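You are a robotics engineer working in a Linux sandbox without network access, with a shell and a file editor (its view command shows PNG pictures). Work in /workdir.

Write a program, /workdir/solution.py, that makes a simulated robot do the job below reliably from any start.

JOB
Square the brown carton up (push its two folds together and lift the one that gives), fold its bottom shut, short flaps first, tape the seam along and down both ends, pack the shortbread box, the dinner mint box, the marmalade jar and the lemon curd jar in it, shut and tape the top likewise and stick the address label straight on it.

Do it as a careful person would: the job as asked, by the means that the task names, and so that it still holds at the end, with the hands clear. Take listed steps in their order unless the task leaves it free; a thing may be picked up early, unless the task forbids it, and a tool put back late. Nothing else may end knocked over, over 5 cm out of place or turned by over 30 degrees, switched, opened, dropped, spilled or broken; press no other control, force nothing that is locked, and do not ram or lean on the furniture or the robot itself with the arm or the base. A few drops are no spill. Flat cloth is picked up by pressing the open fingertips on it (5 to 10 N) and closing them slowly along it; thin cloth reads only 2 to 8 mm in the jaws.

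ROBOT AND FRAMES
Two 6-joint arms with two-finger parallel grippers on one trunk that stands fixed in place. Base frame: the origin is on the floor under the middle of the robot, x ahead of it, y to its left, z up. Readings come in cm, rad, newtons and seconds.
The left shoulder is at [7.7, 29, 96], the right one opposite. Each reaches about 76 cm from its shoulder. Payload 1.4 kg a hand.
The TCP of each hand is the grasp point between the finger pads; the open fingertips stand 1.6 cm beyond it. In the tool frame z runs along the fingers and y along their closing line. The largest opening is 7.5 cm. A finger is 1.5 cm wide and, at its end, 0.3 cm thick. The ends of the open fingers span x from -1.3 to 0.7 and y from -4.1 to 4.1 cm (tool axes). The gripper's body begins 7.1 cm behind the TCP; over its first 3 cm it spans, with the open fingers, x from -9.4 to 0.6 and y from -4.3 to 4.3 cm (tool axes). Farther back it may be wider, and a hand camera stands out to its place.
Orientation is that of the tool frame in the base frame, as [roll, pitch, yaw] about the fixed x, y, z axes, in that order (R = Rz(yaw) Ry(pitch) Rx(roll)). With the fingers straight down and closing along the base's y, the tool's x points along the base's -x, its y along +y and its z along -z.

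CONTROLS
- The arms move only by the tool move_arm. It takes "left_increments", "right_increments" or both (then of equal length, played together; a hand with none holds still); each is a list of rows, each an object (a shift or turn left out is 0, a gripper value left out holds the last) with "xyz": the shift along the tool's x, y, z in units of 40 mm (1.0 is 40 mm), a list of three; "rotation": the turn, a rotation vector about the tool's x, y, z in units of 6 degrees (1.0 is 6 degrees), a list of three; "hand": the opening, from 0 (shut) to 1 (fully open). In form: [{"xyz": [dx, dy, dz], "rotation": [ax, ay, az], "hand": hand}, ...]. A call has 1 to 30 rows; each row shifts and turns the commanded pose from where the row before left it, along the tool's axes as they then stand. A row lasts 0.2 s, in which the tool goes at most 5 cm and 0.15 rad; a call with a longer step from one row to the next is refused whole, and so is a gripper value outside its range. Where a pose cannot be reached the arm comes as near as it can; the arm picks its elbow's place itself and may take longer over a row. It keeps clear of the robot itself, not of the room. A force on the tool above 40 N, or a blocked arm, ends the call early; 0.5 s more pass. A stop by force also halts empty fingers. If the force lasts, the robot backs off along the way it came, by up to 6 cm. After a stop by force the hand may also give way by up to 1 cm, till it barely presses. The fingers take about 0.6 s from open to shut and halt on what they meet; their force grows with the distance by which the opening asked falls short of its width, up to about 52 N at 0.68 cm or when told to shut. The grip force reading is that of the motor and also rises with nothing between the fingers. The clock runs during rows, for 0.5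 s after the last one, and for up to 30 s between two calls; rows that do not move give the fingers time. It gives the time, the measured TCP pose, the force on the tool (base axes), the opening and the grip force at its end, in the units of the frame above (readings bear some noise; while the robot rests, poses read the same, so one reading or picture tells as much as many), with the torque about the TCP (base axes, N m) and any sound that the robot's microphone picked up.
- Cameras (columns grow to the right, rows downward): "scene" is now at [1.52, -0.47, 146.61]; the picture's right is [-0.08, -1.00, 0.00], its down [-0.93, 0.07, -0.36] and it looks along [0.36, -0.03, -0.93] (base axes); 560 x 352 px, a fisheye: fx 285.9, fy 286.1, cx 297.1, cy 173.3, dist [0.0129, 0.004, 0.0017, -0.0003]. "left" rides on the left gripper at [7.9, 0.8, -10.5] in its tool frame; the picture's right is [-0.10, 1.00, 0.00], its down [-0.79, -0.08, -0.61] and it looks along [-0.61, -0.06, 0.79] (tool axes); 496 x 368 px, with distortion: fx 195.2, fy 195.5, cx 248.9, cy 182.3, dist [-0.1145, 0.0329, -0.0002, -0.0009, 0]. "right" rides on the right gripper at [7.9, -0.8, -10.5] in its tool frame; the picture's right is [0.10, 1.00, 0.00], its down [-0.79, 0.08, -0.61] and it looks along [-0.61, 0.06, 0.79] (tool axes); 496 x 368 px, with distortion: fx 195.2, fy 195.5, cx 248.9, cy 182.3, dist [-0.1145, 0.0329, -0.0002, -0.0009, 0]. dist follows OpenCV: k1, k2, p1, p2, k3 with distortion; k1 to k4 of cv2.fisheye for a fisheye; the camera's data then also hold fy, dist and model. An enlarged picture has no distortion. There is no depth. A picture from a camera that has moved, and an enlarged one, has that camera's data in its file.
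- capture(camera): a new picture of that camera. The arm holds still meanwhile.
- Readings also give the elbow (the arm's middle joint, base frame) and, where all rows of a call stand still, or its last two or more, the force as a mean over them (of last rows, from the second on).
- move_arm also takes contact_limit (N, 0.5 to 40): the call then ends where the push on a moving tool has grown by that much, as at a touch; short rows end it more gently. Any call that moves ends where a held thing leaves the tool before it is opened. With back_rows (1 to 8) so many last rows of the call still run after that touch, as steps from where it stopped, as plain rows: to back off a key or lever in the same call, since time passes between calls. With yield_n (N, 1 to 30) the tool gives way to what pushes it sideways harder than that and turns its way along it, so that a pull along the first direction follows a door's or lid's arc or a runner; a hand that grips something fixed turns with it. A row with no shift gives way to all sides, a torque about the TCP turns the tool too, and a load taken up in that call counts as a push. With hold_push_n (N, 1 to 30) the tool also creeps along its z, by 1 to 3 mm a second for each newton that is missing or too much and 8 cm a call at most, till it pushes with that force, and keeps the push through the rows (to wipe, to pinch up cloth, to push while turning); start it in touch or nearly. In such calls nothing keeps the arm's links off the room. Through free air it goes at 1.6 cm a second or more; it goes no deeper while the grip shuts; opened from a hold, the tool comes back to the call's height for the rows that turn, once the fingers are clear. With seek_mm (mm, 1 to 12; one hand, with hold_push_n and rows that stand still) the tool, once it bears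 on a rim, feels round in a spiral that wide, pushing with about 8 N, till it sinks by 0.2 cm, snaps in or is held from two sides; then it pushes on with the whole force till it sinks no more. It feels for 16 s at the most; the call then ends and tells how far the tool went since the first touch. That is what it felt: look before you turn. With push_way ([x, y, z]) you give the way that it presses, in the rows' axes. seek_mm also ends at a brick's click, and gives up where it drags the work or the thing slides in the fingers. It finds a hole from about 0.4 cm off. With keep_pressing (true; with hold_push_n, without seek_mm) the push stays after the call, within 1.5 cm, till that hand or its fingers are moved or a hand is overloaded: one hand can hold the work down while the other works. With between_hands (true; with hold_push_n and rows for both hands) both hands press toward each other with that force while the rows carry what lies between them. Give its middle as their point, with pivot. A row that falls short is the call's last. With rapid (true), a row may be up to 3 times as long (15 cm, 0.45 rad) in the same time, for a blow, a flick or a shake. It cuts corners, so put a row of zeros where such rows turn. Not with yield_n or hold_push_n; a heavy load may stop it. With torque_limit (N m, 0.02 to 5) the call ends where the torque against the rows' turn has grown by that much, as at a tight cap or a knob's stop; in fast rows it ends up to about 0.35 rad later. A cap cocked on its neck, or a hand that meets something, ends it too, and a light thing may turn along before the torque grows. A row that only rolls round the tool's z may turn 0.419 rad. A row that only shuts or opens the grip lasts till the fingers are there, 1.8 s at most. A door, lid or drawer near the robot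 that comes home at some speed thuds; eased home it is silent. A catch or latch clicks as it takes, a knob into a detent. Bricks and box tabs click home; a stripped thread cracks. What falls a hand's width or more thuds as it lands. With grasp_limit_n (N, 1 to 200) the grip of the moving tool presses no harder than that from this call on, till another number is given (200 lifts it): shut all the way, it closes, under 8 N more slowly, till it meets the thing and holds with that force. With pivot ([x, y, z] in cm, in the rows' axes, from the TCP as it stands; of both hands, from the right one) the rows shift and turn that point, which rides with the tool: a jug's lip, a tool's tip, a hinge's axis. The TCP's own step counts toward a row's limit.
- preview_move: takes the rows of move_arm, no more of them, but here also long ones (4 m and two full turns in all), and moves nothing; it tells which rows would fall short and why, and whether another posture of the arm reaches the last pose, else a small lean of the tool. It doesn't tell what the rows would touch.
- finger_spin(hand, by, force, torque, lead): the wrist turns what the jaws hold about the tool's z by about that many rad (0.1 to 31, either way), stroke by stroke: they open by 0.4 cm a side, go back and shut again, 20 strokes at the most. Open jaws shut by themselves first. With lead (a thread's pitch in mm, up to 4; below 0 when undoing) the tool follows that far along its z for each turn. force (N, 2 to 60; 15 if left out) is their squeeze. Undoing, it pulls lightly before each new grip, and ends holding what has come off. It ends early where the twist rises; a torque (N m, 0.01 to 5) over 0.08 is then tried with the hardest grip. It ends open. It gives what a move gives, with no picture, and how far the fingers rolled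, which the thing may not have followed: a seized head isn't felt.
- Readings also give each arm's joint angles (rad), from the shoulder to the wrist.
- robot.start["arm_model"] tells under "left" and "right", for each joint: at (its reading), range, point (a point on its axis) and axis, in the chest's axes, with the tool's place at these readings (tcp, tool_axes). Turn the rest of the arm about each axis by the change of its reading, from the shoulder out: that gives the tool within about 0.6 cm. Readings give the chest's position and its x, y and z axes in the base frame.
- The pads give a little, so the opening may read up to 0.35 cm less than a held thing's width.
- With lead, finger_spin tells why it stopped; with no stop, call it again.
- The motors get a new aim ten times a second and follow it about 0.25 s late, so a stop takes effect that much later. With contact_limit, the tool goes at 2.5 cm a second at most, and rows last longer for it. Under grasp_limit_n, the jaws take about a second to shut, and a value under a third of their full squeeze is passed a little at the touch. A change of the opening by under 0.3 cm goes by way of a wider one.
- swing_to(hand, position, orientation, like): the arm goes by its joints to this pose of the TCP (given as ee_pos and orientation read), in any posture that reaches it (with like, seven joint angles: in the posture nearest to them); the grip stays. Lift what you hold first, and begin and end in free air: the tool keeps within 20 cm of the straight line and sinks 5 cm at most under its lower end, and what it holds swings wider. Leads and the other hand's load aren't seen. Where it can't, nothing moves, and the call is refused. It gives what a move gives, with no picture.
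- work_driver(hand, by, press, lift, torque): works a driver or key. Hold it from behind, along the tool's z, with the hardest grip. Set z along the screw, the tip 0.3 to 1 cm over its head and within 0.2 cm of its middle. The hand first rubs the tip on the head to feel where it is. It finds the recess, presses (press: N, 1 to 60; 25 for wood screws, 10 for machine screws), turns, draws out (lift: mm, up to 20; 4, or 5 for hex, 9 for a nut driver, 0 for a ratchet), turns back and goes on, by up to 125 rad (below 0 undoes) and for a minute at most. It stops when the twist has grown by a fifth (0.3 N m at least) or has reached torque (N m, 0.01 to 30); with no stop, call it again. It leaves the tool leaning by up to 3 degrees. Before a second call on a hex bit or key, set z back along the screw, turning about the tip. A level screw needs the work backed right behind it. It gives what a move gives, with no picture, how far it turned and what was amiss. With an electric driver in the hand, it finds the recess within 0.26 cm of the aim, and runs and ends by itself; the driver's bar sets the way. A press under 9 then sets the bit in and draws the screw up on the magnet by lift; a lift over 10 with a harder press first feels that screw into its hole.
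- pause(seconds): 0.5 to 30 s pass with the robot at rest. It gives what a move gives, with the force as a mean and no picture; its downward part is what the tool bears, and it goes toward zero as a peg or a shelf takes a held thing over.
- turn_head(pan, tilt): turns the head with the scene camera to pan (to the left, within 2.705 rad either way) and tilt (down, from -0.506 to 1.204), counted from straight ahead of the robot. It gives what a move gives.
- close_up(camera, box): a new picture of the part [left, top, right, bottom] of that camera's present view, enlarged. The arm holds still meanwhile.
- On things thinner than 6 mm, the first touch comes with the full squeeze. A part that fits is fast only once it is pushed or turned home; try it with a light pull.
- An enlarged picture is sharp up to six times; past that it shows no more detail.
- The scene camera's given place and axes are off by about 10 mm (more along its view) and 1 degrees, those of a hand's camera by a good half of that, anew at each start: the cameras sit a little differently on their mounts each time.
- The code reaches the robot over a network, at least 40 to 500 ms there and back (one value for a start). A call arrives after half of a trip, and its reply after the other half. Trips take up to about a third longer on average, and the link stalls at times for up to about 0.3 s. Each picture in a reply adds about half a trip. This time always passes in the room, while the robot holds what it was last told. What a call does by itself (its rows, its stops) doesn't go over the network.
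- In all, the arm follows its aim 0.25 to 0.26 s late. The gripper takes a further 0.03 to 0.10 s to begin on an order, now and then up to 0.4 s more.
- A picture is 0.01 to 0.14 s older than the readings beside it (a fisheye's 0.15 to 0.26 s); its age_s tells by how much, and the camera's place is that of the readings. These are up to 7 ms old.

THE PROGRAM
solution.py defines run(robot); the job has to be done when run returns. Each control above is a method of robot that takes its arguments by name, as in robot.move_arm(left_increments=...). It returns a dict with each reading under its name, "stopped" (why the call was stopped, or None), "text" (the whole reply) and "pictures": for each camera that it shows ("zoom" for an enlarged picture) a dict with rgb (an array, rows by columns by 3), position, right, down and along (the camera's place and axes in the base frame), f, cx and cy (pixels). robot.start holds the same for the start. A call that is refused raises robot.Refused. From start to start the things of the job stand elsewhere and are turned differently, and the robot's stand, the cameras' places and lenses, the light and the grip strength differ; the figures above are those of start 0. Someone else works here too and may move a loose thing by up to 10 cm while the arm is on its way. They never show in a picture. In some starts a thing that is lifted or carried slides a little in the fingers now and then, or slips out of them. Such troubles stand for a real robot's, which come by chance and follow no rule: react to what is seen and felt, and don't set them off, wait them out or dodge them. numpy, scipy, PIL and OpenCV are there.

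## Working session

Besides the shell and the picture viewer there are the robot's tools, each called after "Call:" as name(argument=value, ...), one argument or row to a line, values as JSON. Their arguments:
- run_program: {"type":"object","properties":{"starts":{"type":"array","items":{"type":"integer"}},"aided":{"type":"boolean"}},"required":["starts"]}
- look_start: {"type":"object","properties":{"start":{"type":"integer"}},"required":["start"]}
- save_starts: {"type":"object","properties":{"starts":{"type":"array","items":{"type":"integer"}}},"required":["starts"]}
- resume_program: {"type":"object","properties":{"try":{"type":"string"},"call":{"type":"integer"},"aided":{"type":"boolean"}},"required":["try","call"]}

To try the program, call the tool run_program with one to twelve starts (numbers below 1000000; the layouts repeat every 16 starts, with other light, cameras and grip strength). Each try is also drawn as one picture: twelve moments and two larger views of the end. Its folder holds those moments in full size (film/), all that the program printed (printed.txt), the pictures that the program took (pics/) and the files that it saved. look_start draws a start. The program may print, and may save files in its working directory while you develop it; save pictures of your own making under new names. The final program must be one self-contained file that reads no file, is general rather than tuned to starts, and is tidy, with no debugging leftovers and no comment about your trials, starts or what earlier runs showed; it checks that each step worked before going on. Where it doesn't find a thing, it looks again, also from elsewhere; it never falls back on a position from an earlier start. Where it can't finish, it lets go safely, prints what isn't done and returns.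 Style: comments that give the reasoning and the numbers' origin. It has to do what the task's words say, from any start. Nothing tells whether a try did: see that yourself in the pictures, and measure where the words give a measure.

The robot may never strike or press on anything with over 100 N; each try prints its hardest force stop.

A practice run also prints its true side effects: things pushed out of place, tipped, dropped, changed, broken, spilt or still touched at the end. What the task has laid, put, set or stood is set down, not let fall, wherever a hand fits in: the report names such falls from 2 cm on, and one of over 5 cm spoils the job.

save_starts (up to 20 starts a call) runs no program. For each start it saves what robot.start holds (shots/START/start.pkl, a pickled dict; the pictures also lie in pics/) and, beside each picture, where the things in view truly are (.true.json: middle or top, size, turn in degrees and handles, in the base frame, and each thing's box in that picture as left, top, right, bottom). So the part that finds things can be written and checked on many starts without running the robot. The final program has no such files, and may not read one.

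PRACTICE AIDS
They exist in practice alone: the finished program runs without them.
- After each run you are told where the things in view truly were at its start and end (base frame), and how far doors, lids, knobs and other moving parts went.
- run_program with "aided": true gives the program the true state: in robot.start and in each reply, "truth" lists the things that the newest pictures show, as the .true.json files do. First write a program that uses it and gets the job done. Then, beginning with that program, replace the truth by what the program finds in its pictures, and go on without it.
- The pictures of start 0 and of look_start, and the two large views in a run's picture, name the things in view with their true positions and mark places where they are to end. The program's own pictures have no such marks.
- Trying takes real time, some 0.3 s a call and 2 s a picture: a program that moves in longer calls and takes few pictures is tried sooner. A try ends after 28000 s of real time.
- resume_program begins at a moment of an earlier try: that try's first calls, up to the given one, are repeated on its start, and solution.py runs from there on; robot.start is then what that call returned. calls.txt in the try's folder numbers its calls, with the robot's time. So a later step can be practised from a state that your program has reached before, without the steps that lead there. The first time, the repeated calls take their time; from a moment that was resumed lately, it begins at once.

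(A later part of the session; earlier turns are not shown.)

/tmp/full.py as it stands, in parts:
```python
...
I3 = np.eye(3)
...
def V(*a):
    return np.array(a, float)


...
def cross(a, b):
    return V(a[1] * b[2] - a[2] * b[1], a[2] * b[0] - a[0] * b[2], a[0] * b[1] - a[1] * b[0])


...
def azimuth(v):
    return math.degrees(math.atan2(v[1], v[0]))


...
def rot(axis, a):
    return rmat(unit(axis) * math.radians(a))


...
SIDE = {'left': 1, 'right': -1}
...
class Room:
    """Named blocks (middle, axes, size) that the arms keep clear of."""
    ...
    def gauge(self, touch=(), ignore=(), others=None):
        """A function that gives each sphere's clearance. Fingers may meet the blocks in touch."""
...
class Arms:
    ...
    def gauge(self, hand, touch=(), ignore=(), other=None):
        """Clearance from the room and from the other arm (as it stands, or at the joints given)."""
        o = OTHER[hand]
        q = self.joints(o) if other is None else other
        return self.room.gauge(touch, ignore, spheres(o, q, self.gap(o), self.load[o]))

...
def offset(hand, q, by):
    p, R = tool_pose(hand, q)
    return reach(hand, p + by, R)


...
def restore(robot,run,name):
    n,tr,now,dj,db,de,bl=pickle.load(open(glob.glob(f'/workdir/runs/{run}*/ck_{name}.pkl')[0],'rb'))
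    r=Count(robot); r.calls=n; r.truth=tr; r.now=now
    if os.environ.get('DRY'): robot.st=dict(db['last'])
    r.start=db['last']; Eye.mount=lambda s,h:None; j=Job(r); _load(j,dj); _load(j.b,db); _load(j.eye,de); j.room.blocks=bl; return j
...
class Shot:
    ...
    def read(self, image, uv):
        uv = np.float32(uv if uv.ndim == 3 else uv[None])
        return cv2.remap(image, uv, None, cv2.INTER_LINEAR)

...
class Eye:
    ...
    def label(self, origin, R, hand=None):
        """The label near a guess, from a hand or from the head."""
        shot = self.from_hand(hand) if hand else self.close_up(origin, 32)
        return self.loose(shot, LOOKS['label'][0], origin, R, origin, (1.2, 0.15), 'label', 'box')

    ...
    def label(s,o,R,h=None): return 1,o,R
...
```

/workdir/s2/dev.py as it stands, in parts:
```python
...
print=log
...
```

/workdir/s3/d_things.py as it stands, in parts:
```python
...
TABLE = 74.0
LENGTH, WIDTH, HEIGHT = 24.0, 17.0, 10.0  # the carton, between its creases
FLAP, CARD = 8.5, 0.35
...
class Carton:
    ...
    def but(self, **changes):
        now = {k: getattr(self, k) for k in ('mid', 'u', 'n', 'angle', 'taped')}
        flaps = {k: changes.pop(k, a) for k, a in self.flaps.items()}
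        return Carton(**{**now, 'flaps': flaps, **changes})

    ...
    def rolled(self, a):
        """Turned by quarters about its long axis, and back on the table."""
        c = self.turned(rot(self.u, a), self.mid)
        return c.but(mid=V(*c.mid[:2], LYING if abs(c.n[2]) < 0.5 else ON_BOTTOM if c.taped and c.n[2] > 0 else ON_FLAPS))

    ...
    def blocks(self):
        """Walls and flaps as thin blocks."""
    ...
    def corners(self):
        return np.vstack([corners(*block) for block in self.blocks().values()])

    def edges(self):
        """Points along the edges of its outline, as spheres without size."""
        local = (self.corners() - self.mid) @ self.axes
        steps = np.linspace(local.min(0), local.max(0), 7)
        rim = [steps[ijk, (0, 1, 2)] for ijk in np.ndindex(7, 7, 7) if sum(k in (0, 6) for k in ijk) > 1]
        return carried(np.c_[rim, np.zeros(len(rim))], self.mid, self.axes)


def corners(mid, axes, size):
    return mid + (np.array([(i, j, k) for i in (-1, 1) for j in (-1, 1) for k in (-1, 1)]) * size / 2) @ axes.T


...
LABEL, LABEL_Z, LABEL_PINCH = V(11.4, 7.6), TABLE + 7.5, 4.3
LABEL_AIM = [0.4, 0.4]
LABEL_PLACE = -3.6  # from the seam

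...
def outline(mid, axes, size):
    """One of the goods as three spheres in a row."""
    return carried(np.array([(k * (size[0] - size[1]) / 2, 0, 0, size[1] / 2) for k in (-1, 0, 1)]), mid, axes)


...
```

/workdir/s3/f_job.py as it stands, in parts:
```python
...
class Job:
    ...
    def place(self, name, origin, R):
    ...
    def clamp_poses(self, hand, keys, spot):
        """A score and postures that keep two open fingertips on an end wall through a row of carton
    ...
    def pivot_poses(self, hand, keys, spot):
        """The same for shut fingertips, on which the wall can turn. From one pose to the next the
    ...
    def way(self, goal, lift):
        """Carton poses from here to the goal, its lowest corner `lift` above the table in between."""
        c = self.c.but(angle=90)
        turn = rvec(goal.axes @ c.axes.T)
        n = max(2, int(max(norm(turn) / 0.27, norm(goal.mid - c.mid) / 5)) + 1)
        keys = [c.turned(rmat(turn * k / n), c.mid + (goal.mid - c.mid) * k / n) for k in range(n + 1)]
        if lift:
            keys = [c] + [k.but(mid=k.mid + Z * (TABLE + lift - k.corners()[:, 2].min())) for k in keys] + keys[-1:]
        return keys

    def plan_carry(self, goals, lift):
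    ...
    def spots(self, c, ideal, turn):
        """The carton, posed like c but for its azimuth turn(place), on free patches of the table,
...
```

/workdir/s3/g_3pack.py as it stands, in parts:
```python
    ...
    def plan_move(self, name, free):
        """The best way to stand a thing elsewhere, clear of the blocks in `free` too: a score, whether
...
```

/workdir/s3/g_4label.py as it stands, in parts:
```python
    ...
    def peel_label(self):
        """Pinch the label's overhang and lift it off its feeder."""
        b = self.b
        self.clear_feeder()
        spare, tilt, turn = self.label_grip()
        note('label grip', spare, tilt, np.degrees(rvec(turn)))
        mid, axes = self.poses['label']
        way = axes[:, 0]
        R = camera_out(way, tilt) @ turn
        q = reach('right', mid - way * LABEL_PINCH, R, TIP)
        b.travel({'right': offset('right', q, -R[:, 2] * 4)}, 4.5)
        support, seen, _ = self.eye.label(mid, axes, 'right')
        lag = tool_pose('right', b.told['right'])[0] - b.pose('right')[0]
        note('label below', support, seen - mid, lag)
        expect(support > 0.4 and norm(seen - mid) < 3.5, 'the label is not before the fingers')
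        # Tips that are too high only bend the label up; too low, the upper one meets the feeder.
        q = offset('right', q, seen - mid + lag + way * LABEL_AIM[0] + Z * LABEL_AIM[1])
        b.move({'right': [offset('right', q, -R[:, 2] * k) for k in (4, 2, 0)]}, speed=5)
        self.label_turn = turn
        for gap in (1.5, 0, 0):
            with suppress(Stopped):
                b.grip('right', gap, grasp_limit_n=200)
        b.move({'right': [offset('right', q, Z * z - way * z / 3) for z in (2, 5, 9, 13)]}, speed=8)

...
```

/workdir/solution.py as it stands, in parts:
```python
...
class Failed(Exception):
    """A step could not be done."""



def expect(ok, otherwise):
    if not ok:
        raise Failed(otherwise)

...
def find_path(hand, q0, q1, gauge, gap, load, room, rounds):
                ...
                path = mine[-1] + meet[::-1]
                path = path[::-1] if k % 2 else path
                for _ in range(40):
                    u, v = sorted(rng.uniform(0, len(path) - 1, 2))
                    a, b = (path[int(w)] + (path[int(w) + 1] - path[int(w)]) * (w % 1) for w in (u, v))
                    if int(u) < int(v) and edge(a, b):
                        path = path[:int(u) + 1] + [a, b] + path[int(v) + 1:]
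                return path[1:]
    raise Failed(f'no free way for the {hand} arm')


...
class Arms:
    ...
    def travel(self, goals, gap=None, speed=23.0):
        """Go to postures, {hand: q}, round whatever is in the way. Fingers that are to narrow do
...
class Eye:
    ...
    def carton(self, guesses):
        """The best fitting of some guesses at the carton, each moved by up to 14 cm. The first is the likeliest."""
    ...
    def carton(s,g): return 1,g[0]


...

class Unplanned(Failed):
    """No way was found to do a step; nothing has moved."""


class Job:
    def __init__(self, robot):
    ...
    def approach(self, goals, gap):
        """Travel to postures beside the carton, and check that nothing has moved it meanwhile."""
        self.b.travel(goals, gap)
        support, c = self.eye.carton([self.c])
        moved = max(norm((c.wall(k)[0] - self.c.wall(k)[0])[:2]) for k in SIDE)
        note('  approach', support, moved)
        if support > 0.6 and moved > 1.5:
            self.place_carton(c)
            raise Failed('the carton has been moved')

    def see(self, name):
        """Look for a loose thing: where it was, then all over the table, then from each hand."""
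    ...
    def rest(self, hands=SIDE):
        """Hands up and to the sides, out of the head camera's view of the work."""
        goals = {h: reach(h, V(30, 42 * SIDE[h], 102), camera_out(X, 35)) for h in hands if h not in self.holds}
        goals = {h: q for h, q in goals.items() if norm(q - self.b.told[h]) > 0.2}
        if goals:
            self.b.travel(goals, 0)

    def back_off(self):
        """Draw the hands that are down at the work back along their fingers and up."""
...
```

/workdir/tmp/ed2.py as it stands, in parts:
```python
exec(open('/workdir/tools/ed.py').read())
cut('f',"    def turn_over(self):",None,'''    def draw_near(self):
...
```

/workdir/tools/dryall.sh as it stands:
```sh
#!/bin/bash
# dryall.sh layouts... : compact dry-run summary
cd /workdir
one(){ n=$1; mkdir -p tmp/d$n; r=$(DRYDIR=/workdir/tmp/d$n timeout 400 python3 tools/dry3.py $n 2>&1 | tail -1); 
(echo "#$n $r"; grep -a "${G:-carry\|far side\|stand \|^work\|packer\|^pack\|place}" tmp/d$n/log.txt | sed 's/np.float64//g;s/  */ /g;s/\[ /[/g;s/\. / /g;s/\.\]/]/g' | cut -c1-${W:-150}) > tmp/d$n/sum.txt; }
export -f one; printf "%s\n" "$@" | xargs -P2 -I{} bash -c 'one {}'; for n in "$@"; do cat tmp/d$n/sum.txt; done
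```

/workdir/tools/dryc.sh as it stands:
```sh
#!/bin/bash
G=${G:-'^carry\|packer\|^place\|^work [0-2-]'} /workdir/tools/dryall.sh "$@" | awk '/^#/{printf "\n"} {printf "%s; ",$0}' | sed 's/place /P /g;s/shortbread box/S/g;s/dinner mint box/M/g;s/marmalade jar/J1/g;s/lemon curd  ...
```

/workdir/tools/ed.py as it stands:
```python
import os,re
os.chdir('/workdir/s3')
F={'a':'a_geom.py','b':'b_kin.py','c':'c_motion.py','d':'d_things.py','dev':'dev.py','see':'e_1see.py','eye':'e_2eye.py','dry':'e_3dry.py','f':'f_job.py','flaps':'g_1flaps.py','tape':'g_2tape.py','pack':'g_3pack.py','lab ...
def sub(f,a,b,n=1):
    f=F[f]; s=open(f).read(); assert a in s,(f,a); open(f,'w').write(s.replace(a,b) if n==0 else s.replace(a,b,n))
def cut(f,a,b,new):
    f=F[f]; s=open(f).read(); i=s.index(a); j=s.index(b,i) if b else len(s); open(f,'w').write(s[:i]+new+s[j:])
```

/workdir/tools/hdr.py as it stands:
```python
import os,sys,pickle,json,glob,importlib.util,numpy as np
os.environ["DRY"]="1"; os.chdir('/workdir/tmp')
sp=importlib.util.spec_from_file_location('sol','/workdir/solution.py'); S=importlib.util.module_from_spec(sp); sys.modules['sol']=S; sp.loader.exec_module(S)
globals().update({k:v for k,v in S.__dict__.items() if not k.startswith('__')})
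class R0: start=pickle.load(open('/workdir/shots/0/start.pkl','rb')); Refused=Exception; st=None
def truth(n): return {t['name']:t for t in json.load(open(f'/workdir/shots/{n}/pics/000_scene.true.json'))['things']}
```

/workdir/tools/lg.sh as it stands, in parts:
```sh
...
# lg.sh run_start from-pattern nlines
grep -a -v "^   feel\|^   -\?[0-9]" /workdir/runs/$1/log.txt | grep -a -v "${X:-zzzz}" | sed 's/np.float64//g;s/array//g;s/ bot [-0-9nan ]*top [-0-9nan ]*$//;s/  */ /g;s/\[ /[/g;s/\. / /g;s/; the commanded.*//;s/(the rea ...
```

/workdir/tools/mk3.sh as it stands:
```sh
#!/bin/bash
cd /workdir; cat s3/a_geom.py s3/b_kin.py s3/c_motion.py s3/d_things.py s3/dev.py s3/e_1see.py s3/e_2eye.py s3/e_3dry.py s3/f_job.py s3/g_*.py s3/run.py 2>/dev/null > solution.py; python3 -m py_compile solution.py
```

```bash
cd /workdir; python3 - <<'E'
exec(open('/workdir/tools/ed.py').read())
sub('d','LABEL_AIM = [0.4, 0.4]\n','')
sub('label','''        # Tips that are too high only bend the label up; too low, the upper one meets the feeder.
        q = offset('right', q, seen - mid + lag + way * LABEL_AIM[0] + Z * LABEL_AIM[1])''','''        # Tips that are 0.6 cm higher or 0.9 cm further back than this only bend the label.
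        q = offset('right', q, seen - mid + lag + way * 0.7 + Z * 0.2)''')
E
tools/mk3.sh; cat > tmp/ws.py <<'E'
exec(open('/workdir/tools/hdr.py').read())
j=restore(R0(),'077_start30',0); name='dinner mint box'
j.place('lemon curd jar',V(37.1,24.7,77),I3)
j.place(name,V(65.5,-5,75.5),rot(Z,-105))
c=j.c
fold = c.mid + c.u * LENGTH / 2 - c.across * WIDTH / 2
free={'fold': (V(*(fold + c.u * 2.5)[:2], TABLE), c.axes, V(8, 20, 18)),'behind': (V(50, fold[1] - 50, TABLE), I3, V(100, 100, 20))}
print(fold)
for k in range(3):
    t=time.time()
    p=j.plan_move(name,free)
    if not p[2:]:
        print('way station'); p=j.plan_move(name,{'here':j.room.blocks[name]})
    print(p[:3],p[4:5],time.time()-t)
    if not p[2:]: break
    j.place(name,*p[2:4])
    z=Room(); z.blocks=free
    if z.gauge()(outline(*j.room.blocks[name])).min()>=0: break
E
python3 tmp/ws.py
```

```text
[41.2  9.1 74.2]
way station
(2.466603701844191, True, array([43.3, 17.2, 75.5])) ('right',) 0.38535547256469727
(6.57907359293227, True, array([49.3, 27.2, 75.5])) ('left',) 0.49858784675598145
```

```bash
cd /workdir; W=90 G='FAILED\|CRASH\|AGAIN\|DONE\|^carry' tools/dryc.sh 1 4 0 9 12 14 2 3 2>&1 | cut -c1-900
```

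```text
#1 dry ok 710 s 280 calls; c [38 0] 83 0.07 pT; c [30 -4] 83 0.13 pT; c [38 -4] 136 0.07 Tp; c [34 0] 87 0.08 pT; c [36 0] 87 0.06 pT; c [38 0] 140 0.16 pp; DONE; 
#4 dry ok 752 s 298 calls; c [38 -8] 87 0.08 Tp; c [40 -14] 127 0.18 Tp; c [38 -8] 87 0.16 Tp; c [36 -16] 87 0.08 Tp; c [36 -16] 123 0.18 Tp; c [34 -16] 122 0.16 pp; DONE; 
#0 dry ok 772 s 317 calls; c [40 -8] 87 0.14 Tp; c [44 -16] 127 0.18 Tp; c [44 -8] 87 0.17 Tp; c [40 -10] 87 0.14 Tp; c [44 -16] 127 0.18 Tp; c [46 2] 146 0.15 Tp; DONE; 
#9 dry ok 694 s 278 calls; c [40 -8] 87 0.12 Tp; c [44 -16] 127 0.18 Tp; c [44 -8] 87 0.17 Tp; c [40 -2] 87 0.14 pT; c [44 -16] 127 0.18 Tp; c [46 -2] 142 0.15 Tp; DONE; 
#12 dry ok 767 s 301 calls; c [40 -12] 83 0.13 TT; c [44 -16] 127 0.18 Tp; c [44 -14] 87 0.17 Tp; c [40 -30] 87 0.09 Tp; c [44 -22] 121 0.18 Tp; c [44 -18] 125 0.18 Tp; DONE; 
#14 dry ok 753 s 301 calls; c [40 -8] 87 0.17 pT; c [44 -16] 127 0.18 Tp; c [44 -8] 87 0.17 Tp; c [40 -2] 87 0.15 pT; c [44 -18] 125 0.18 Tp; c [46 -8] 136 0.18 Tp; DONE; 
#2 dry ok 702 s 275 calls; c [42 -20] 85 0.04 Tp; c [40 -14] 127 0.18 Tp; c [36 -8] 87 0.14 TT; c [34 -2] 87 0.08 pT; c [38 -18] 122 0.18 Tp; DONE; 
#3 dry ok 741 s 298 calls; c [38 -8] 83 0.16 pT; c [40 -16] 125 0.18 TT; c [40 -8] 87 0.13 Tp; c [46 -6] 87 0.11 Tp; c [38 -10] 85 0.16 pp; c [40 -16] 125 0.18 Tp; DONE; 
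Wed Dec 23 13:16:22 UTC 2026
```

```bash
cd /workdir; W=90 G='FAILED\|CRASH\|AGAIN\|DONE\|^carry' tools/dryc.sh 5 6 7 8 10 11 13 15 2>&1 | cut -c1-900; grep -a "^carry" runs/07[147]_start{2,18,17,1,4,36}/log.txt runs/067_start*/log.txt 2>/dev/null | sed 's#runs/##;s#/log.txt##' | cut -c1-110
```

```text
#5 dry ok 757 s 294 calls; c [36 -10] 83 0.13 pT; c [40 -16] 125 0.18 Tp; c [38 -12] 87 0.13 Tp; c [36 -24] 87 0.16 Tp; c [44 -10] 133 0.18 Tp; c [42 -10] 132 0.18 Tp; DONE; 
#6 dry ok 760 s 311 calls; c [38 -8] 87 0.12 Tp; c [40 -16] 125 0.18 Tp; c [40 -8] 87 0.17 Tp; c [42 -8] 87 0.13 Tp; c [40 -16] 125 0.18 Tp; c [40 -4] 137 0.16 pp; DONE; 
#7 dry ok 711 s 276 calls; c [38 -8] 83 0.15 TT; c [40 -16] 125 0.18 TT; c [38 -8] 87 0.17 Tp; c [34 -8] 87 0.12 TT; c [40 -18] 123 0.18 Tp; DONE; 
#8 dry ok 724 s 279 calls; c [42 2] 83 0.13 pT; c [34 -22] 116 0.13 pT; c [38 -8] 87 0.13 pT; c [38 -6] 87 0.13 pT; c [34 -18] 120 0.16 pp; c [36 -12] 127 0.16 pp; DONE; 
#10 dry ok 692 s 267 calls; c [38 -8] 83 0.16 pT; c [40 -16] 125 0.18 TT; c [40 -8] 87 0.17 Tp; c [34 -4] 87 0.13 pT; c [40 -18] 123 0.18 Tp; DONE; 
#11 dry ok 688 s 266 calls; c [38 -10] 86 0.11 Tp; c [40 -16] 125 0.18 TT; c [38 -8] 87 0.14 pT; c [34 -8] 87 0.12 pT; c [38 -18] 122 0.18 Tp; DONE; 
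#13 dry ok 788 s 321 calls; c [38 -8] 87 0.12 Tp; c [40 -16] 125 0.18 TT; c [40 -8] 87 0.17 Tp; c [40 -8] 87 0.14 Tp; c [40 -16] 125 0.18 Tp; c [40 -12] 129 0.18 Tp; DONE; 
#15 dry ok 707 s 273 calls; c [38 -12] 83 0.13 Tp; c [40 -16] 125 0.18 TT; c [38 -12] 87 0.14 Tp; c [34 -12] 87 0.12 Tp; c [40 -18] 123 0.18 Tp; DONE; 
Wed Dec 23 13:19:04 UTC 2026
074_start18:carry [ 42.  -18.   87.6] 83 0.13 [7.5, 0]
074_start18:carry [ 40.  -16.   87.2] 125 0.18 [7.5, 0]
074_start18:carry [ 38.  -10.   82.8] 87 0.15 [7.5, 0]
074_start18:carry [ 36.  -18.   79.3] 83 0.14 [7.5, 0]
074_start18:carry [ 38.  -20.   78.9] 120 0.18 [7.5, 0]
071_start17:carry [34.   0.  82.7] 83 0.09 [0, 7.5]
071_start17:carry [34.   0.  87.6] 87 0.11 [0, 7.5]
071_start17:carry [36.  -8.  87.3] 90 0.18 [0, 7.5]
071_start17:carry [36.  -8.  87.3] 90 0.18 [0, 7.5]
071_start17:carry [36.  -8.  87.3] 90 0.18 [0, 7.5]
071_start17:carry [36.  -8.  87.3] 90 0.18 [0, 7.5]
071_start17:carry [36.  -8.  87.3] 90 0.18 [0, 7.5]
071_start17:carry [38.  -8.  87.3] 90 0.18 [0, 7.5]
071_start17:carry [38.  -8.  87.3] 90 0.17 [0, 7.5]
071_start17:carry [38.  -8.  87.3] 90 0.16 [0, 7.5]
071_start17:carry [38.  -8.  87.3] 90 0.18 [0, 7.5]
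071_start17:carry [38.  -8.  87.3] 90 0.17 [0, 7.5]
071_start17:carry [38.  -8.  87.3] 90 0.16 [0, 7.5]
071_start17:carry [38.  -8.  87.3] 90 0.18 [0, 7.5]
071_start17:carry [38.  -8.  87.3] 90 0.17 [0, 7.5]
071_start17:carry [38.  -8.  87.3] 90 0.16 [0, 7.5]
071_start17:carry [38.  -8.  87.2] 90 0.17 [0, 7.5]
071_start17:carry [38.  -8.  87.3] 90 0.18 [0, 7.5]
071_start17:carry [38.  -8.  87.3] 90 0.16 [0, 7.5]
074_start17:carry [36.  -0.  82.8] 83 0.11 [0, 7.5]
074_start17:carry [34.  -8.  87.6] 84 0.12 [0, 7.5]
077_start17:carry [36.   0.  82.8] 83 0.12 [0, 7.5]
077_start17:carry [34.  -8.  87.6] 85 0.13 [0, 7.5]
077_start36:carry [40.  -8.  87.6] 87 0.09 [7.5, 0]
077_start36:carry [38.  -8.  87.3] 90 0.18 [7.5, 0]
077_start36:carry [ 40.  -14.   87.2] 127 0.18 [7.5, 0]
077_start36:carry [38.  -8.  82.8] 87 0.13 [7.5, 0]
077_start36:carry [ 30.  -14.   79.3] 87 0.12 [7.5, 0]
077_start36:carry [ 36. -14.  79.] 125 0.16 [0, 0]
067_start10:carry [38.  -8.  87.6] 88 0.17 [7.5, 0]
067_start10:carry [ 40.  -16.   87.2] 125 0.18 [7.5, 7.5]
067_start10:carry [40.  -8.  82.8] 88 0.15 [0, 7.5]
067_start10:carry [ 36.  -22.   79.3] 88 0.09 [7.5, 0]
067_start10:carry [ 42.  -20.   78.9] 122 0.18 [7.5, 0]
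067_start10:carry [ 40.  -16.   78.9] 125 0.18 [7.5, 0]
067_start11:carry [ 44.  -10.   87.6] 88 0.12 [7.5, 0]
067_start11:carry [ 38.  -10.   87.3] 90 0.18 [7.5, 0]
067_start11:carry [ 40.  -16.   87.2] 125 0.18 [7.5, 7.5]
067_start11:carry [ 34.  -14.   82.8] 88 0.17 [7.5, 0]
067_start11:carry [ 38.  -10.   82.6] 94 0.18 [0, 7.5]
067_start11:carry [ 38.  -10.   82.6] 94 0.18 [0, 7.5]
067_start11:carry [36.  -6.  79.3] 88 0.06 [0, 7.5]
067_start11:carry [44.  -6.  78.9] 137 0.18 [7.5, 0]
067_start4:carry [40.  -8.  87.6] 88 0.08 [7.5, 0]
067_start4:carry [38.  -8.  87.6] 88 0.11 [7.5, 0]
067_start4:carry [38.  -8.  87.2] 90 0.18 [7.5, 0]
067_start4:carry [ 40.  -14.   87.2] 127 0.18 [7.5, 0]
067_start4:carry [38.  -8.  82.8] 88 0.17 [7.5, 0]
067_start4:carry [ 30.  -14.   79.3] 88 0.09 [7.5, 0]
067_start4:carry [ 36.  -14.   78.9] 125 0.13 [0, 0]
067_start9:carry [40.  -8.  87.6] 88 0.15 [7.5, 0]
067_start9:carry [ 46.  -16.   87.2] 128 0.17 [7.5, 0]
067_start9:carry [46.  -8.  82.8] 88 0.14 [7.5, 0]
067_start9:carry [ 42.  -10.   79.3] 88 0.09 [7.5, 0]
067_start9:carry [ 46. -14.  79.] 130 0.12 [7.5, 0]
067_start9:carry [46.   2.  78.9] 146 0.12 [7.5, 0]
```

```bash
cd /workdir; ls tmp/d2/ | head -30; cat tools/dry3.py | head -60; grep -a "^place" tmp/d2/log.txt
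```

```text
ck_0.pkl
ck_1.pkl
ck_10.pkl
ck_11.pkl
ck_12.pkl
ck_13.pkl
ck_14.pkl
ck_2.pkl
ck_3.pkl
ck_4.pkl
ck_5.pkl
ck_6.pkl
ck_7.pkl
ck_8.pkl
ck_9.pkl
ck_back.pkl
ck_dinn.pkl
ck_far0.pkl
ck_far1.pkl
ck_flaps0.pkl
ck_flaps1.pkl
ck_gun.pkl
ck_hold0.pkl
ck_hold1.pkl
ck_lemo.pkl
ck_marm.pkl
ck_over.pkl
ck_room.pkl
ck_shor.pkl
ck_square.pkl
# dry run: perfect arm, no world; only checks reach and syntax
import sys,pickle,importlib.util,numpy as np,os
os.environ["DRY"]="1"; os.chdir(os.environ.get('DRYDIR','/workdir/tmp'))
sp=importlib.util.spec_from_file_location('sol','/workdir/solution.py'); S=importlib.util.module_from_spec(sp); sp.loader.exec_module(S)
from scipy.spatial.transform import Rotation as Ro
_rpy=lambda o: Ro.from_euler('xyz',o).as_matrix()
class Fake:
    class Refused(Exception): pass
    def __init__(s,n):
        s.start=pickle.load(open(f'/workdir/shots/{n}/start.pkl','rb')); s.st=dict(s.start); s.t=0; s.calls=0
        import json
        s.st['truth']=s.start['truth']=json.load(open(f'/workdir/shots/{n}/pics/000_scene.true.json'))['things']
    def rep(s): s.calls+=1; s.st['time']=round(s.t,1); s.st['text']=''; s.st['stopped']=None; return dict(s.st)
    def move_arm(s,**k):
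        for h in('left','right'):
            p=np.array(s.st[h+'_ee_pos']);R=_rpy(s.st[h+'_orientation'])
            rows=k.get(h+'_increments',[])
            for r in rows:
                assert np.linalg.norm(r.get('xyz',[0]))*4<=5.001 and np.linalg.norm(r.get('rotation',[0]))*np.radians(6)<=.1501
                p=p+R@np.array(r.get('xyz',[0,0,0]))*4; R=R@Ro.from_rotvec(np.array(r.get('rotation',[0,0,0]))*np.radians(6)).as_matrix()
            s.st[h+'_ee_pos']=p.tolist(); s.st[h+'_orientation']=Ro.from_matrix(R).as_euler('xyz').tolist()
            for r in rows:
                if 'hand' in r: s.st[h+'_finger_gap']=r['hand']*7.5
            if rows: n=len(rows); s.st[h+'_joint angles']=np.insert(S.solve(h,p,R)[0],2,0).tolist()
        s.t+=n*.2+.8; return s.rep()
    def swing_to(s,hand,position,orientation,like=None):
        return s.rep()
        s.st[hand+'_ee_pos']=position; s.st[hand+'_orientation']=orientation; assert S.margin(hand,np.array(position),_rpy(orientation))>0; return s.rep()
    def turn_head(s,**k): return s.rep()
    def preview_move(s,**k): return s.rep()
    def pause(s,**k): return s.rep()
    def capture(s,camera): return {'pictures':{camera:s.start['pictures'][camera]},'truth':s.st['truth']}
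    def close_up(s,camera,box): return {'pictures':{'zoom':s.start['pictures'][camera]},'truth':s.st['truth']}
f=Fake(int(sys.argv[1]))
S.run(f); print('dry ok',round(f.t),'s',f.calls,'calls')
place marmalade jar left 7.6 [31.3  9.2 77. ] [30.  16.5 77. ]
place dinner mint box left 4.98 [51.   4.6 75.5] [51.  19.  75.5]
```

```bash
cd /workdir; cat > tmp/pc.py <<'E'
exec(open('/workdir/tools/hdr.py').read())
import glob as G
lay=sys.argv[1]; ck=sys.argv[2]
_g=S.glob.glob; S.glob.glob=lambda p:[f'/workdir/tmp/d{lay}/ck_{ck}.pkl']
j=restore(R0(),'x',ck); c0=j.c
print(c0.mid,azimuth(c0.u),c0.n,c0.angle)
for k,b in j.room.blocks.items():
    if not k.startswith(('box','wall','table','deck','pole')): print(k,b[0],azimuth(b[1][:,0]).__round__(),b[2])
c=c0.but(angle=90); c=c.rolled(90 if c.n @ cross(Z, c.u) > -0.7 else -90)
goals=j.spots(c,V(38,-8),lambda p:np.clip(azimuth(c0.u),83,87))
gauge=j.room.gauge(ignore=['box','table'])
def spot(hand,c): return c.mid+SIDE[hand]*(c.u*(LENGTH/2+CARD))+c.axes@(c0.axes.T@Z*.3)
print(len(goals))
for g in goals[:6]+goals[6:70:4]:
    keys=j.way(g,2.0); clear=[gauge(k.edges()).min() for k in keys]
    h={h:(j.clamp_poses(h,keys,spot)[0],j.pivot_poses(h,keys,spot)[0]) for h in SIDE}
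    print(g.mid[:2],np.round(clear,1),{k:tuple(round(x,2) for x in v) for k,v in h.items()})
E
python3 tmp/pc.py 2 1
```

```text
[ 32.5 -20.2  82.8] 85.0 [-1.   0.1 -0. ] 88
gun body [ 47.9 -50.5  76.9] 10 [17.5 12.5  5.8]
gun handle [ 32.9 -54.8  76.9] 10 [13.  3.  3.]
label feeder [ 60.7 -34.   77.7] 16 [14.2 12.   7.6]
shortbread box [48.2 17.4 75.8] -81 [11.   5.   3.6]
dinner mint box [51.   4.6 75.5] 162 [9.  4.5 3. ]
lemon curd jar [39.3 24.4 77. ] 80 [5.2 5.2 6. ]
marmalade jar [30.  16.5 77. ] -65 [5.2 5.2 6. ]
83
[ 36. -10.] [ 1.1  1.1 -0.1  0.8  5.1  6.2  4.9  2.2  2.2] {'left': (0.13, 0.2), 'right': (0.06, 0.2)}
[ 38. -12.] [1.1 1.1 0.2 0.9 5.9 4.7 5.5 3.5 3.5] {'left': (0.13, 0.2), 'right': (0.01, 0.2)}
[ 36. -12.] [ 1.1  1.1 -0.1  0.8  5.1  5.6  6.1  4.1  4.1] {'left': (0.13, 0.2), 'right': (0.01, 0.2)}
[ 40. -12.] [1.1 1.1 0.5 1.3 6.  4.1 4.3 2.9 2.9] {'left': (0.13, 0.2), 'right': (-0.01, 0.2)}
[34. -8.] [ 1.1  1.1 -0.5  0.8  4.3  6.6  4.2  2.2  2.2] {'left': (0.13, 0.2), 'right': (0.1, 0.2)}
[ 38. -14.] [1.1 1.1 0.2 0.9 5.9 4.4 4.6 5.4 5.4] {'left': (0.13, 0.2), 'right': (-0.01, 0.2)}
[ 34. -10.] [ 1.1  1.1 -0.5  0.8  4.3  6.6  5.2  3.2  3.2] {'left': (0.13, 0.2), 'right': (0.09, 0.2)}
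[ 34. -12.] [ 1.1  1.1 -0.5  0.8  4.3  6.6  6.5  4.8  4.8] {'left': (0.13, 0.2), 'right': (0.04, 0.2)}
[ 34. -14.] [ 1.1  1.1 -0.5  0.8  4.3  6.4  7.6  6.7  6.7] {'left': (0.13, 0.2), 'right': (0.01, 0.2)}
[ 40. -16.] [1.1 1.1 0.5 1.3 6.1 3.7 2.6 4.7 4.7] {'left': (0.13, 0.2), 'right': (-0.04, 0.2)}
[ 32. -12.] [ 1.1  1.1 -0.8  0.8  3.7  5.5  6.   5.6  5.6] {'left': (0.13, 0.2), 'right': (0.08, 0.2)}
[ 42. -16.] [1.1 1.1 0.9 1.9 5.4 3.3 0.9 2.8 2.8] {'left': (0.13, 0.2), 'right': (-0.06, 0.2)}
[32. -2.] [ 1.1  1.1 -0.8  0.8  3.7  5.5  3.9  2.7  2.7] {'left': (0.13, 0.2), 'right': (0.15, 0.2)}
[30. -8.] [ 1.1  1.1 -1.1  0.8  3.4  4.4  4.3  3.6  3.6] {'left': (0.13, 0.2), 'right': (0.15, 0.2)}
[30. -6.] [ 1.1  1.1 -1.1  0.8  3.4  4.4  4.3  3.6  3.6] {'left': (0.13, 0.2), 'right': (0.15, 0.2)}
[30. -4.] [ 1.1  1.1 -1.1  0.8  3.4  4.4  4.3  3.6  3.6] {'left': (0.13, 0.2), 'right': (0.15, 0.2)}
[ 42. -20.] [1.1 1.1 0.9 1.9 5.8 3.4 1.1 2.5 2.5] {'left': (0.13, 0.2), 'right': (-0.07, 0.2)}
[ 36. -22.] [ 1.1  1.1 -0.1  0.8  5.1  5.   5.6  8.2  8.2] {'left': (0.13, 0.2), 'right': (-0.07, 0.2)}
[ 34. -22.] [ 1.1  1.1 -0.5  0.8  4.3  6.1  7.2  7.6  7.6] {'left': (0.13, 0.2), 'right': (-0.04, 0.2)}
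[ 48. -14.] [1.1 1.1 1.9 3.8 3.2 1.6 0.6 2.1 2.1] {'left': (0.13, 0.2), 'right': (-0.07, 0.2)}
[ 30. -20.] [ 1.1  1.1 -1.1  0.8  3.4  4.4  4.3  3.6  3.6] {'left': (0.13, 0.2), 'right': (-0.01, 0.2)}
[ 40. -26.] [1.1 1.1 0.5 1.3 6.7 3.5 1.8 3.9 3.9] {'left': (0.13, 0.2), 'right': (-0.07, 0.2)}
```

```bash
cd /workdir; python3 - <<'E'
exec(open('/workdir/tools/ed.py').read())
sub('f','''        if lift:
            keys = [c] + [k.but(mid=k.mid + Z * (TABLE + lift - k.corners()[:, 2].min())) for k in keys] + keys[-1:]
        return keys
''','''        if not lift:
            return keys
        gauge = self.room.gauge(ignore=['box', 'table'])
        aloft = [k.but(mid=k.mid + Z * (TABLE + lift - k.corners()[:, 2].min())) for k in keys]
        for i, k in enumerate(aloft[1:-1], 1):
            # It swerves a little round the trunk or what stands behind it.
            edges = k.edges()
            dx = max(range(-2, 4), key=lambda dx: min(gauge(edges + (dx, 0, 0, 0)).min(), 3) - 0.3 * abs(dx))
            aloft[i] = k.but(mid=k.mid + X * dx)
        return [c] + aloft + keys[-1:]
''')
E
tools/mk3.sh; python3 tmp/pc.py 2 1 | tail -22 | head -8;  W=90 G='FAILED\|CRASH\|AGAIN\|DONE\|^carry' tools/dryc.sh 1 4 2 12 8 3 2>&1 | cut -c1-900
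```

```text
[ 36. -10.] [1.1 1.1 2.9 2.8 5.1 6.2 4.9 2.2 2.2] {'left': (0.13, 0.2), 'right': (0.06, 0.2)}
[ 38. -12.] [1.1 1.1 3.2 3.5 5.9 4.7 5.5 3.5 3.5] {'left': (0.13, 0.2), 'right': (0.01, 0.2)}
[ 36. -12.] [1.1 1.1 2.9 2.8 5.1 5.6 6.1 4.1 4.1] {'left': (0.13, 0.2), 'right': (0.01, 0.2)}
[ 40. -12.] [1.1 1.1 3.5 3.1 6.  4.1 4.3 2.9 2.9] {'left': (0.13, 0.2), 'right': (-0.01, 0.2)}
[34. -8.] [1.1 1.1 2.5 2.2 4.3 6.6 4.2 2.2 2.2] {'left': (0.13, 0.2), 'right': (0.1, 0.2)}
[ 38. -14.] [1.1 1.1 3.2 3.5 5.9 4.4 4.6 5.4 5.4] {'left': (0.13, 0.2), 'right': (-0.01, 0.2)}
[ 34. -10.] [1.1 1.1 2.5 2.2 4.3 6.6 5.2 3.2 3.2] {'left': (0.13, 0.2), 'right': (0.09, 0.2)}
[ 34. -12.] [1.1 1.1 2.5 2.2 4.3 6.6 6.5 4.8 4.8] {'left': (0.13, 0.2), 'right': (0.04, 0.2)}

#1 dry ok 738 s 289 calls; c [36 -8] 87 0.08 Tp; c [36 -4] 94 0.2 TT; c [38 -4] 136 0.09 Tp; AGAIN to_work no free way for the right arm; c [38 -4] 136 0.09 Tp; c [34 0] 87 0.08 pT; c [34 -10] 87 0.08 Tp; AGAIN stand_up no free way for the right arm; c [34 -10] 87 0.08 Tp; c [38 0] 140 0.16 pp; DONE; 
#4 dry ok 720 s 278 calls; c [30 -8] 87 0.11 pT; c [40 -14] 127 0.18 Tp; c [38 -8] 87 0.16 Tp; c [28 0] 87 0.08 pT; c [36 -16] 123 0.18 Tp; c [34 -16] 122 0.16 pp; DONE; 
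#2 dry ok 697 s 275 calls; c [38 -12] 85 0.11 Tp; c [40 -16] 125 0.18 Tp; c [36 -8] 87 0.14 TT; c [34 -6] 87 0.12 pT; c [38 -18] 122 0.18 Tp; DONE; 
#12 dry ok 767 s 301 calls; c [40 -12] 83 0.13 TT; c [44 -16] 127 0.18 Tp; c [44 -14] 87 0.17 Tp; c [40 -30] 87 0.09 Tp; c [44 -22] 121 0.18 Tp; c [44 -18] 125 0.18 Tp; DONE; 
#8 dry ok 714 s 279 calls; c [38 -6] 83 0.13 TT; c [40 -14] 127 0.18 Tp; c [38 -10] 87 0.13 Tp; c [32 -8] 87 0.12 Tp; c [34 -18] 120 0.16 pp; c [36 -12] 127 0.16 pp; DONE; 
#3 dry ok 741 s 298 calls; c [38 -8] 83 0.16 pT; c [40 -16] 125 0.18 TT; c [40 -8] 87 0.13 Tp; c [46 -6] 87 0.11 Tp; c [38 -10] 85 0.16 pp; c [40 -16] 125 0.18 Tp; DONE; 
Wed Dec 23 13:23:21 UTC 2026
```

```bash
cd /workdir; grep -av "thing\|feel\|^   \?[-0-9(]\|roll\|gun\|preview\|^(" tmp/d1/log.txt | cut -c1-130 | head -70; python3 tmp/pc.py 1 1
```

```text
  see#1 1.00 [ 31.4 -11.3  74.7] 101 n-0 a2 [0, 0, 0, 0] | err [-0.1 -0.1 -0. ] -1 a2 [0, 0, 0, 0] res 0.0
== ckpt 0 call 1 t 2.8
place marmalade jar left 7.52 [28. 18. 77.] [30.  24.1 77. ]
  below 1 [0. 0. 0.] 0.0
pinch marmalade jar left 0.0 [ 0.3 -0.9  0.6]
set -0.3 0.0 | C[29.8, -2.9, 74.2] y-79.0 t0 wall 2 bot 0 nan 0
place shortbread box left 6.85 [52.   7.8 75.8] [45.  19.1 75.8]
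  below 1 [0. 0. 0.] 0.0
pinch shortbread box left 0.0 [-0.  -0.  -0.6]
set -0.3 0.0 | C[29.8, -2.9, 74.2] y-79.0 t0 wall 2 bot 0 nan 0
beside 0.36 2.0 [array([ 0.4, -4. , -9.2]), array([ -0. ,  -0.3, -10. ])]
  approach 1 0.0
squeeze {'left': array([0. , 0. , 1.9]), 'right': array([0. , 0. , 1.9])} -3.28
nearer 2.07 -0.05
  see#46 1.00 [ 31.3 -10.5  78. ] 101 n-0 a25 [0, 0, 0, 0] | err [-0.2  0.7  3.3] -1 a2 [0, 0, 0, 0] res 0.0
beside 0.4 0.0 [array([ 0.7, -4. , -9.1]), array([-0.8,  4. , -9.1])]
  approach 1 0.0
squeeze {'left': array([0. , 0. , 1.9]), 'right': array([0. , 0. , 1.9])} -3.28
  see#62 1.00 [ 31.7 -12.6  82.8] 101 n-0 a88 [0, 0, 0, 0] | err [ 0.2 -1.3  8.1] -1 a2 [0, 0, 0, 0] res 0.0
== ckpt 1 call 62 t 111.4
carry [36.  -8.  87.6] 87 0.08 [7.5, 0]
  approach 1 0.0
clamped [array([-2.4, 12.1,  0.1]), array([  2.4, -12.1,   0.5])] | C[29.8, -2.9, 74.2] y-79.0 t0 wall 2 bot 0 nan 0 0 top 0 nan 0
carried [array([ 0.8, 12.3,  2.1]), array([ -0.2, -12.4,   2. ])] | C[29.8, -2.9, 74.2] y-79.0 t0 wall 2 bot 0 nan 0 0 top 0 nan 0
  see#66 1.00 [36.3 -8.  87.6] 87 n1 a90 [0, 0, 0, 0] | err [ 5.   3.2 12.8] -13 a2 [0, 0, 0, 0] res 0.6
== ckpt 2 call 66 t 127.2
  see#66 1.00 [36.3 -8.  87.6] 87 n1 a90 [0, 0, 0, 0] | err [ 5.   3.2 12.8] -13 a2 [0, 0, 0, 0] res 0.6
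  approach 1 0.0
short 135 | C[29.8, -2.9, 74.2] y-79.0 t0 wall 2 bot 0 nan 0 0 top 0 nan 0 0
  see#69 1.00 [36.3 -8.  87.6] 87 n1 a90 [90, 90, 0, 0] | err [ 5.   3.2 12.8] -13 a2 [90, 90, 0, 0] res 0.6
work 1.21 21 -3.5 -44.32
carry [36.  -4.  87.6] 94 0.2 [7.5, 7.5]
  approach 1 0.0
clamped [array([ 0.6, 12.3, -0.3]), array([ -0.6, -12.3,  -0.3])] | C[29.8, -2.9, 74.2] y-79.0 t0 wall 2 bot 0 nan 0 0 top 0 nan 0
carried [array([-0.9, 12.3, -0.3]), array([  0.9, -12.3,  -0.3])] | C[29.8, -2.9, 74.2] y-79.0 t0 wall 2 bot 0 nan 0 0 top 0 nan 0
  see#73 1.00 [36.  -4.  87.6] 94 n1 a90 [90, 90, 0, 0] | err [ 4.7  7.3 12.8] -6 a2 [90, 90, 0, 0] res 0.6
carry [38.  -4.  87.6] 136 0.09 [7.5, 0]
AGAIN to_work no free way for the right arm
  see#78 1.00 [36.  -4.  87.6] 94 n1 a90 [90, 90, 0, 0] | err [ 4.7  7.3 12.8] -6 a2 [90, 90, 0, 0] res 0.6
work 1.21 21 -3.23 -41.2
carry [38.  -4.  87.6] 136 0.09 [7.5, 0]
  approach 1 0.0
clamped [array([-0.9, 12.3, -0.3]), array([  0.9, -12.3,  -0.3])] | C[29.8, -2.9, 74.2] y-79.0 t0 wall 2 bot 0 nan 0 0 top 0 nan 0
carried [array([-8.9,  8.6, -0.3]), array([ 8.9, -8.6, -0.3])] | C[29.8, -2.9, 74.2] y-79.0 t0 wall 2 bot 0 nan 0 0 top 0 nan 0 0
  see#82 1.00 [38.  -4.  87.6] 136 n1 a90 [90, 90, 0, 0] | err [ 6.7  7.3 12.8] 36 a2 [90, 90, 0, 0] res 0.6
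  approach 1 0.0
bar | C[29.8, -2.9, 74.2] y-79.0 t0 wall 2 bot 0 nan 0 0 top 0 nan 0 0 [0.6 0.6 0. ]
far 40 | C[29.8, -2.9, 74.2] y-79.0 t0 wall 2 bot 0 nan 0 0 top 0 nan 0 0 [-2.9  7.   6.9]
far 90 | C[29.8, -2.9, 74.2] y-79.0 t0 wall 2 bot 0 nan 0 0 top 0 nan 0 0 [-5.   4.9  0.4]
  see#92 1.00 [38.  -4.  87.6] 136 n1 a90 [88, 88, 45, 0] | err [ 6.7  7.3 12.8] 36 a2 [88, 88, 45, 0] res 0.6
  approach 1 0.0
near 40 | C[29.8, -2.9, 74.2] y-79.0 t0 wall 2 bot 0 nan 0 0 top 0 nan 0 0 [ 2.9 -7.   6.9]
near 90 | C[29.8, -2.9, 74.2] y-79.0 t0 wall 2 bot 0 nan 0 0 top 0 nan 0 0 [ 5.  -4.9  0.4]
  see#97 1.00 [38.  -4.  87.6] 136 n1 a90 [88, 88, 45, 45] | err [ 6.7  7.3 12.8] 36 a2 [88, 88, 45, 45] res 0.6
== ckpt 3 call 97 t 226.4
stand 8.21 [ 49.7 -35.3  76.9] 36.0
  laid [-0. -0.  0.] [ 0.   0.  -0.3]
== ckpt 4 call 107 t 244.0
work 1.21 21 1.21 -0.0
shut [-2.  -4.5  0.5] [ 6.4  0.  -7.7] -252.0 | C[29.8, -2.9, 74.2] y-79.0 t0 wall 2 bot 0 nan 0 0 top 0 nan 0 0
  see#114 1.00 [38.  -4.  87.6] 136 n1 a90 [90, 90, 90, 90] | err [ 6.7  7.3 12.8] 36 a2 [90, 90, 90, 90] res 0.6
  laid [-0. -0.  0.] [ 0.   0.  -0.3]
  see#146 1.00 [38.  -4.  87.6] 136 n1 a90 [90, 90, 90, 90] | err [ 6.7  7.3 12.8] 36 a2 [90, 90, 90, 90] res 0.6
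tape 1 1 False True
== ckpt 5 call 146 t 338.4
carry [34.   0.  82.8] 87 0.08 [0, 7.5]
  approach 1 0.0
clamped [array([-8.9,  8.6,  0.3]), array([ 8.9, -8.6,  0.3])] | C[29.8, -2.9, 74.2] y-79.0 t0 wall 2 bot 0 nan 0 0 top 0 nan 0 0
carried [array([ 0.9, 12.3,  2.1]), array([ -0.3, -12.3,   2. ])] | C[29.8, -2.9, 74.2] y-79.0 t0 wall 2 bot 0 nan 0 0 top 0 nan 0
  see#150 1.00 [34.3 -0.  82.8] 87 n-0 a90 [0, 0, 0, 0] | err [ 2.8 11.3  2.3] -15 a90 [0, 0, 0, 0] res 8.4
[ 31.7 -12.6  82.8] 101.0 [-1.  -0.2 -0. ] 88
gun body [ 42.9 -40.4  76.9] 10 [17.5 12.5  5.8]
gun handle [ 27.9 -44.7  76.9] 10 [13.  3.  3.]
label feeder [ 54.2 -22.7  77.7] -7 [14.2 12.   7.6]
dinner mint box [53.9 29.1 75.5] 102 [9.  4.5 3. ]
lemon curd jar [40.3 28.2 77. ] -79 [5.2 5.2 6. ]
marmalade jar [30.  24.1 77. ] -62 [5.2 5.2 6. ]
shortbread box [45.  19.1 75.8] 9 [11.   5.   3.6]
64
[36. -8.] [-0.8 -0.8 -0.6  1.3  2.9  3.   2.1  3.1  3.1] {'left': (0.09, 0.2), 'right': (-0.05, 0.2)}
[ 36. -10.] [-0.8 -0.8 -0.6  1.3  2.8  2.9  1.9  2.8  2.8] {'left': (0.09, 0.2), 'right': (-0.05, 0.2)}
[36. -6.] [-0.8 -0.8 -0.6  1.3  3.   3.2  2.3  3.3  3.3] {'left': (0.09, 0.2), 'right': (-0.05, 0.2)}
[ 36. -12.] [-0.8 -0.8 -0.6  1.3  2.7  2.8  1.7  2.6  2.6] {'left': (0.09, 0.2), 'right': (-0.05, 0.2)}
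[36. -4.] [-0.8 -0.8 -0.6  1.3  3.   3.3  2.5  3.5  3.5] {'left': (0.09, 0.2), 'right': (-0.05, 0.2)}
[34. -8.] [-0.8 -0.8 -0.3  1.4  3.3  3.3  2.7  5.   5. ] {'left': (0.09, 0.2), 'right': (-0.05, 0.2)}
[38. -2.] [-0.8 -0.8 -0.2  1.5  3.1  1.9  1.   2.   2. ] {'left': (0.05, 0.2), 'right': (-0.05, 0.2)}
[36. -2.] [-0.8 -0.8 -0.6  1.6  3.1  3.3  2.7  3.8  3.8] {'left': (0.05, 0.2), 'right': (-0.04, 0.2)}
[ 34. -14.] [-0.8 -0.8 -0.5  1.4  3.2  2.9  3.1  4.3  4.3] {'left': (0.09, 0.2), 'right': (-0.05, 0.2)}
[40.  0.] [-0.8 -0.8 -0.2  1.4  3.1  1.9  1.6  3.1  3.1] {'left': (-0.0, 0.2), 'right': (-0.04, 0.2)}
[ 32. -12.] [-0.8 -0.8 -0.2  1.5  3.8  3.3  3.   6.   6. ] {'left': (0.09, 0.2), 'right': (-0.05, 0.2)}
[42.  0.] [-0.8 -0.8 -0.6  1.7  2.5  1.7  1.7  3.3  3.3] {'left': (-0.05, 0.2), 'right': (-0.05, 0.2)}
[ 34. -18.] [-0.8 -0.8 -0.6  1.4  3.1  3.3  3.1  3.3  3.3] {'left': (0.09, 0.2), 'right': (-0.05, 0.2)}
[44.  0.] [-0.8 -0.8 -0.2  1.5  1.6  0.4  1.7  3.4  3.4] {'left': (-0.09, 0.2), 'right': (-0.05, 0.2)}
[30. -4.] [-0.8 -0.8 -0.6  0.7  4.   4.   5.   4.   4. ] {'left': (0.09, 0.2), 'right': (0.02, 0.2)}
[32.  2.] [-0.8 -0.8 -0.2  1.5  4.4  3.8  4.4  2.1  2.1] {'left': (-0.0, 0.2), 'right': (0.09, 0.2)}
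[28. -8.] [-0.8 -0.8 -0.3  1.4  3.1  4.2  3.3  2.   2. ] {'left': (0.09, 0.2), 'right': (-0.02, 0.2)}
[28. -4.] [-0.8 -0.8 -0.3  1.4  3.1  4.2  3.3  2.   2. ] {'left': (0.09, 0.2), 'right': (0.03, 0.2)}
[ 30. -20.] [-0.8 -0.8 -0.6  0.7  4.   3.8  3.2  2.   2. ] {'left': (0.09, 0.2), 'right': (-0.05, 0.2)}
[ 28. -18.] [-0.8 -0.8 -0.6  1.4  3.1  4.1  3.3  2.   2. ] {'left': (0.09, 0.2), 'right': (-0.05, 0.2)}
[50.  0.] [-0.8 -0.8 -0.2 -0.5  0.5  0.1  1.8  3.2  3.2] {'left': (-0.19, 0.2), 'right': (-0.05, 0.2)}
```

```bash
cd /workdir; python3 - <<'E'
exec(open('/workdir/tools/ed.py').read())
sub('f','''class Unplanned(Failed):
    """No way was found to do a step; nothing has moved."""


''','')
sub('a','''    """A step could not be done."""


''','''    """A step could not be done."""


class Unplanned(Failed):
    """No way was found to do it, so it was not begun."""

''')
sub('b',"raise Failed(f'no free way","raise Unplanned(f'no free way")
sub('f','''        self.b.travel(goals, gap)
        support, c = self.eye.carton([self.c])
''','''        try:
            self.b.travel(goals, gap)
        except Unplanned:
            # The way out of one tight corner and into another is more easily found in two parts.
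            self.back_off()
            self.rest()
            self.b.travel(goals, gap)
        support, c = self.eye.carton([self.c])
''')
E
tools/mk3.sh; W=90 G='FAILED\|CRASH\|AGAIN\|DONE\|^carry' tools/dryc.sh 1 0 9 14 2>&1 | cut -c1-900; cp -r s3 s3_bak_1330; tail -5 s3/run.py; grep -n UPTO solution.py
```

```text
#1 dry ok 738 s 287 calls; c [36 -8] 87 0.08 Tp; c [36 -4] 94 0.2 TT; c [38 -4] 136 0.09 Tp; c [34 0] 87 0.08 pT; c [34 -10] 87 0.08 Tp; c [38 0] 140 0.16 pp; DONE; 
#0 dry ok 772 s 317 calls; c [40 -8] 87 0.14 Tp; c [44 -16] 127 0.18 Tp; c [44 -8] 87 0.17 Tp; c [40 -10] 87 0.14 Tp; c [44 -16] 127 0.18 Tp; c [46 2] 146 0.15 Tp; DONE; 
#9 dry ok 694 s 278 calls; c [40 -8] 87 0.12 Tp; c [44 -16] 127 0.18 Tp; c [44 -8] 87 0.17 Tp; c [40 -2] 87 0.14 pT; c [44 -16] 127 0.18 Tp; c [46 -2] 142 0.15 Tp; DONE; 
#14 dry ok 753 s 301 calls; c [40 -8] 87 0.17 pT; c [44 -16] 127 0.18 Tp; c [44 -8] 87 0.17 Tp; c [40 -2] 87 0.15 pT; c [44 -18] 125 0.18 Tp; c [46 -8] 136 0.18 Tp; DONE; 
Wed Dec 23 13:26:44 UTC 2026
            with suppress(Failed, robot.Refused):
                job.let_go()
            return
    note('DONE')
    print('The carton is packed, taped and labelled.')
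2339:UPTO = 99
2354:    steps = steps[:UPTO + 1]
```

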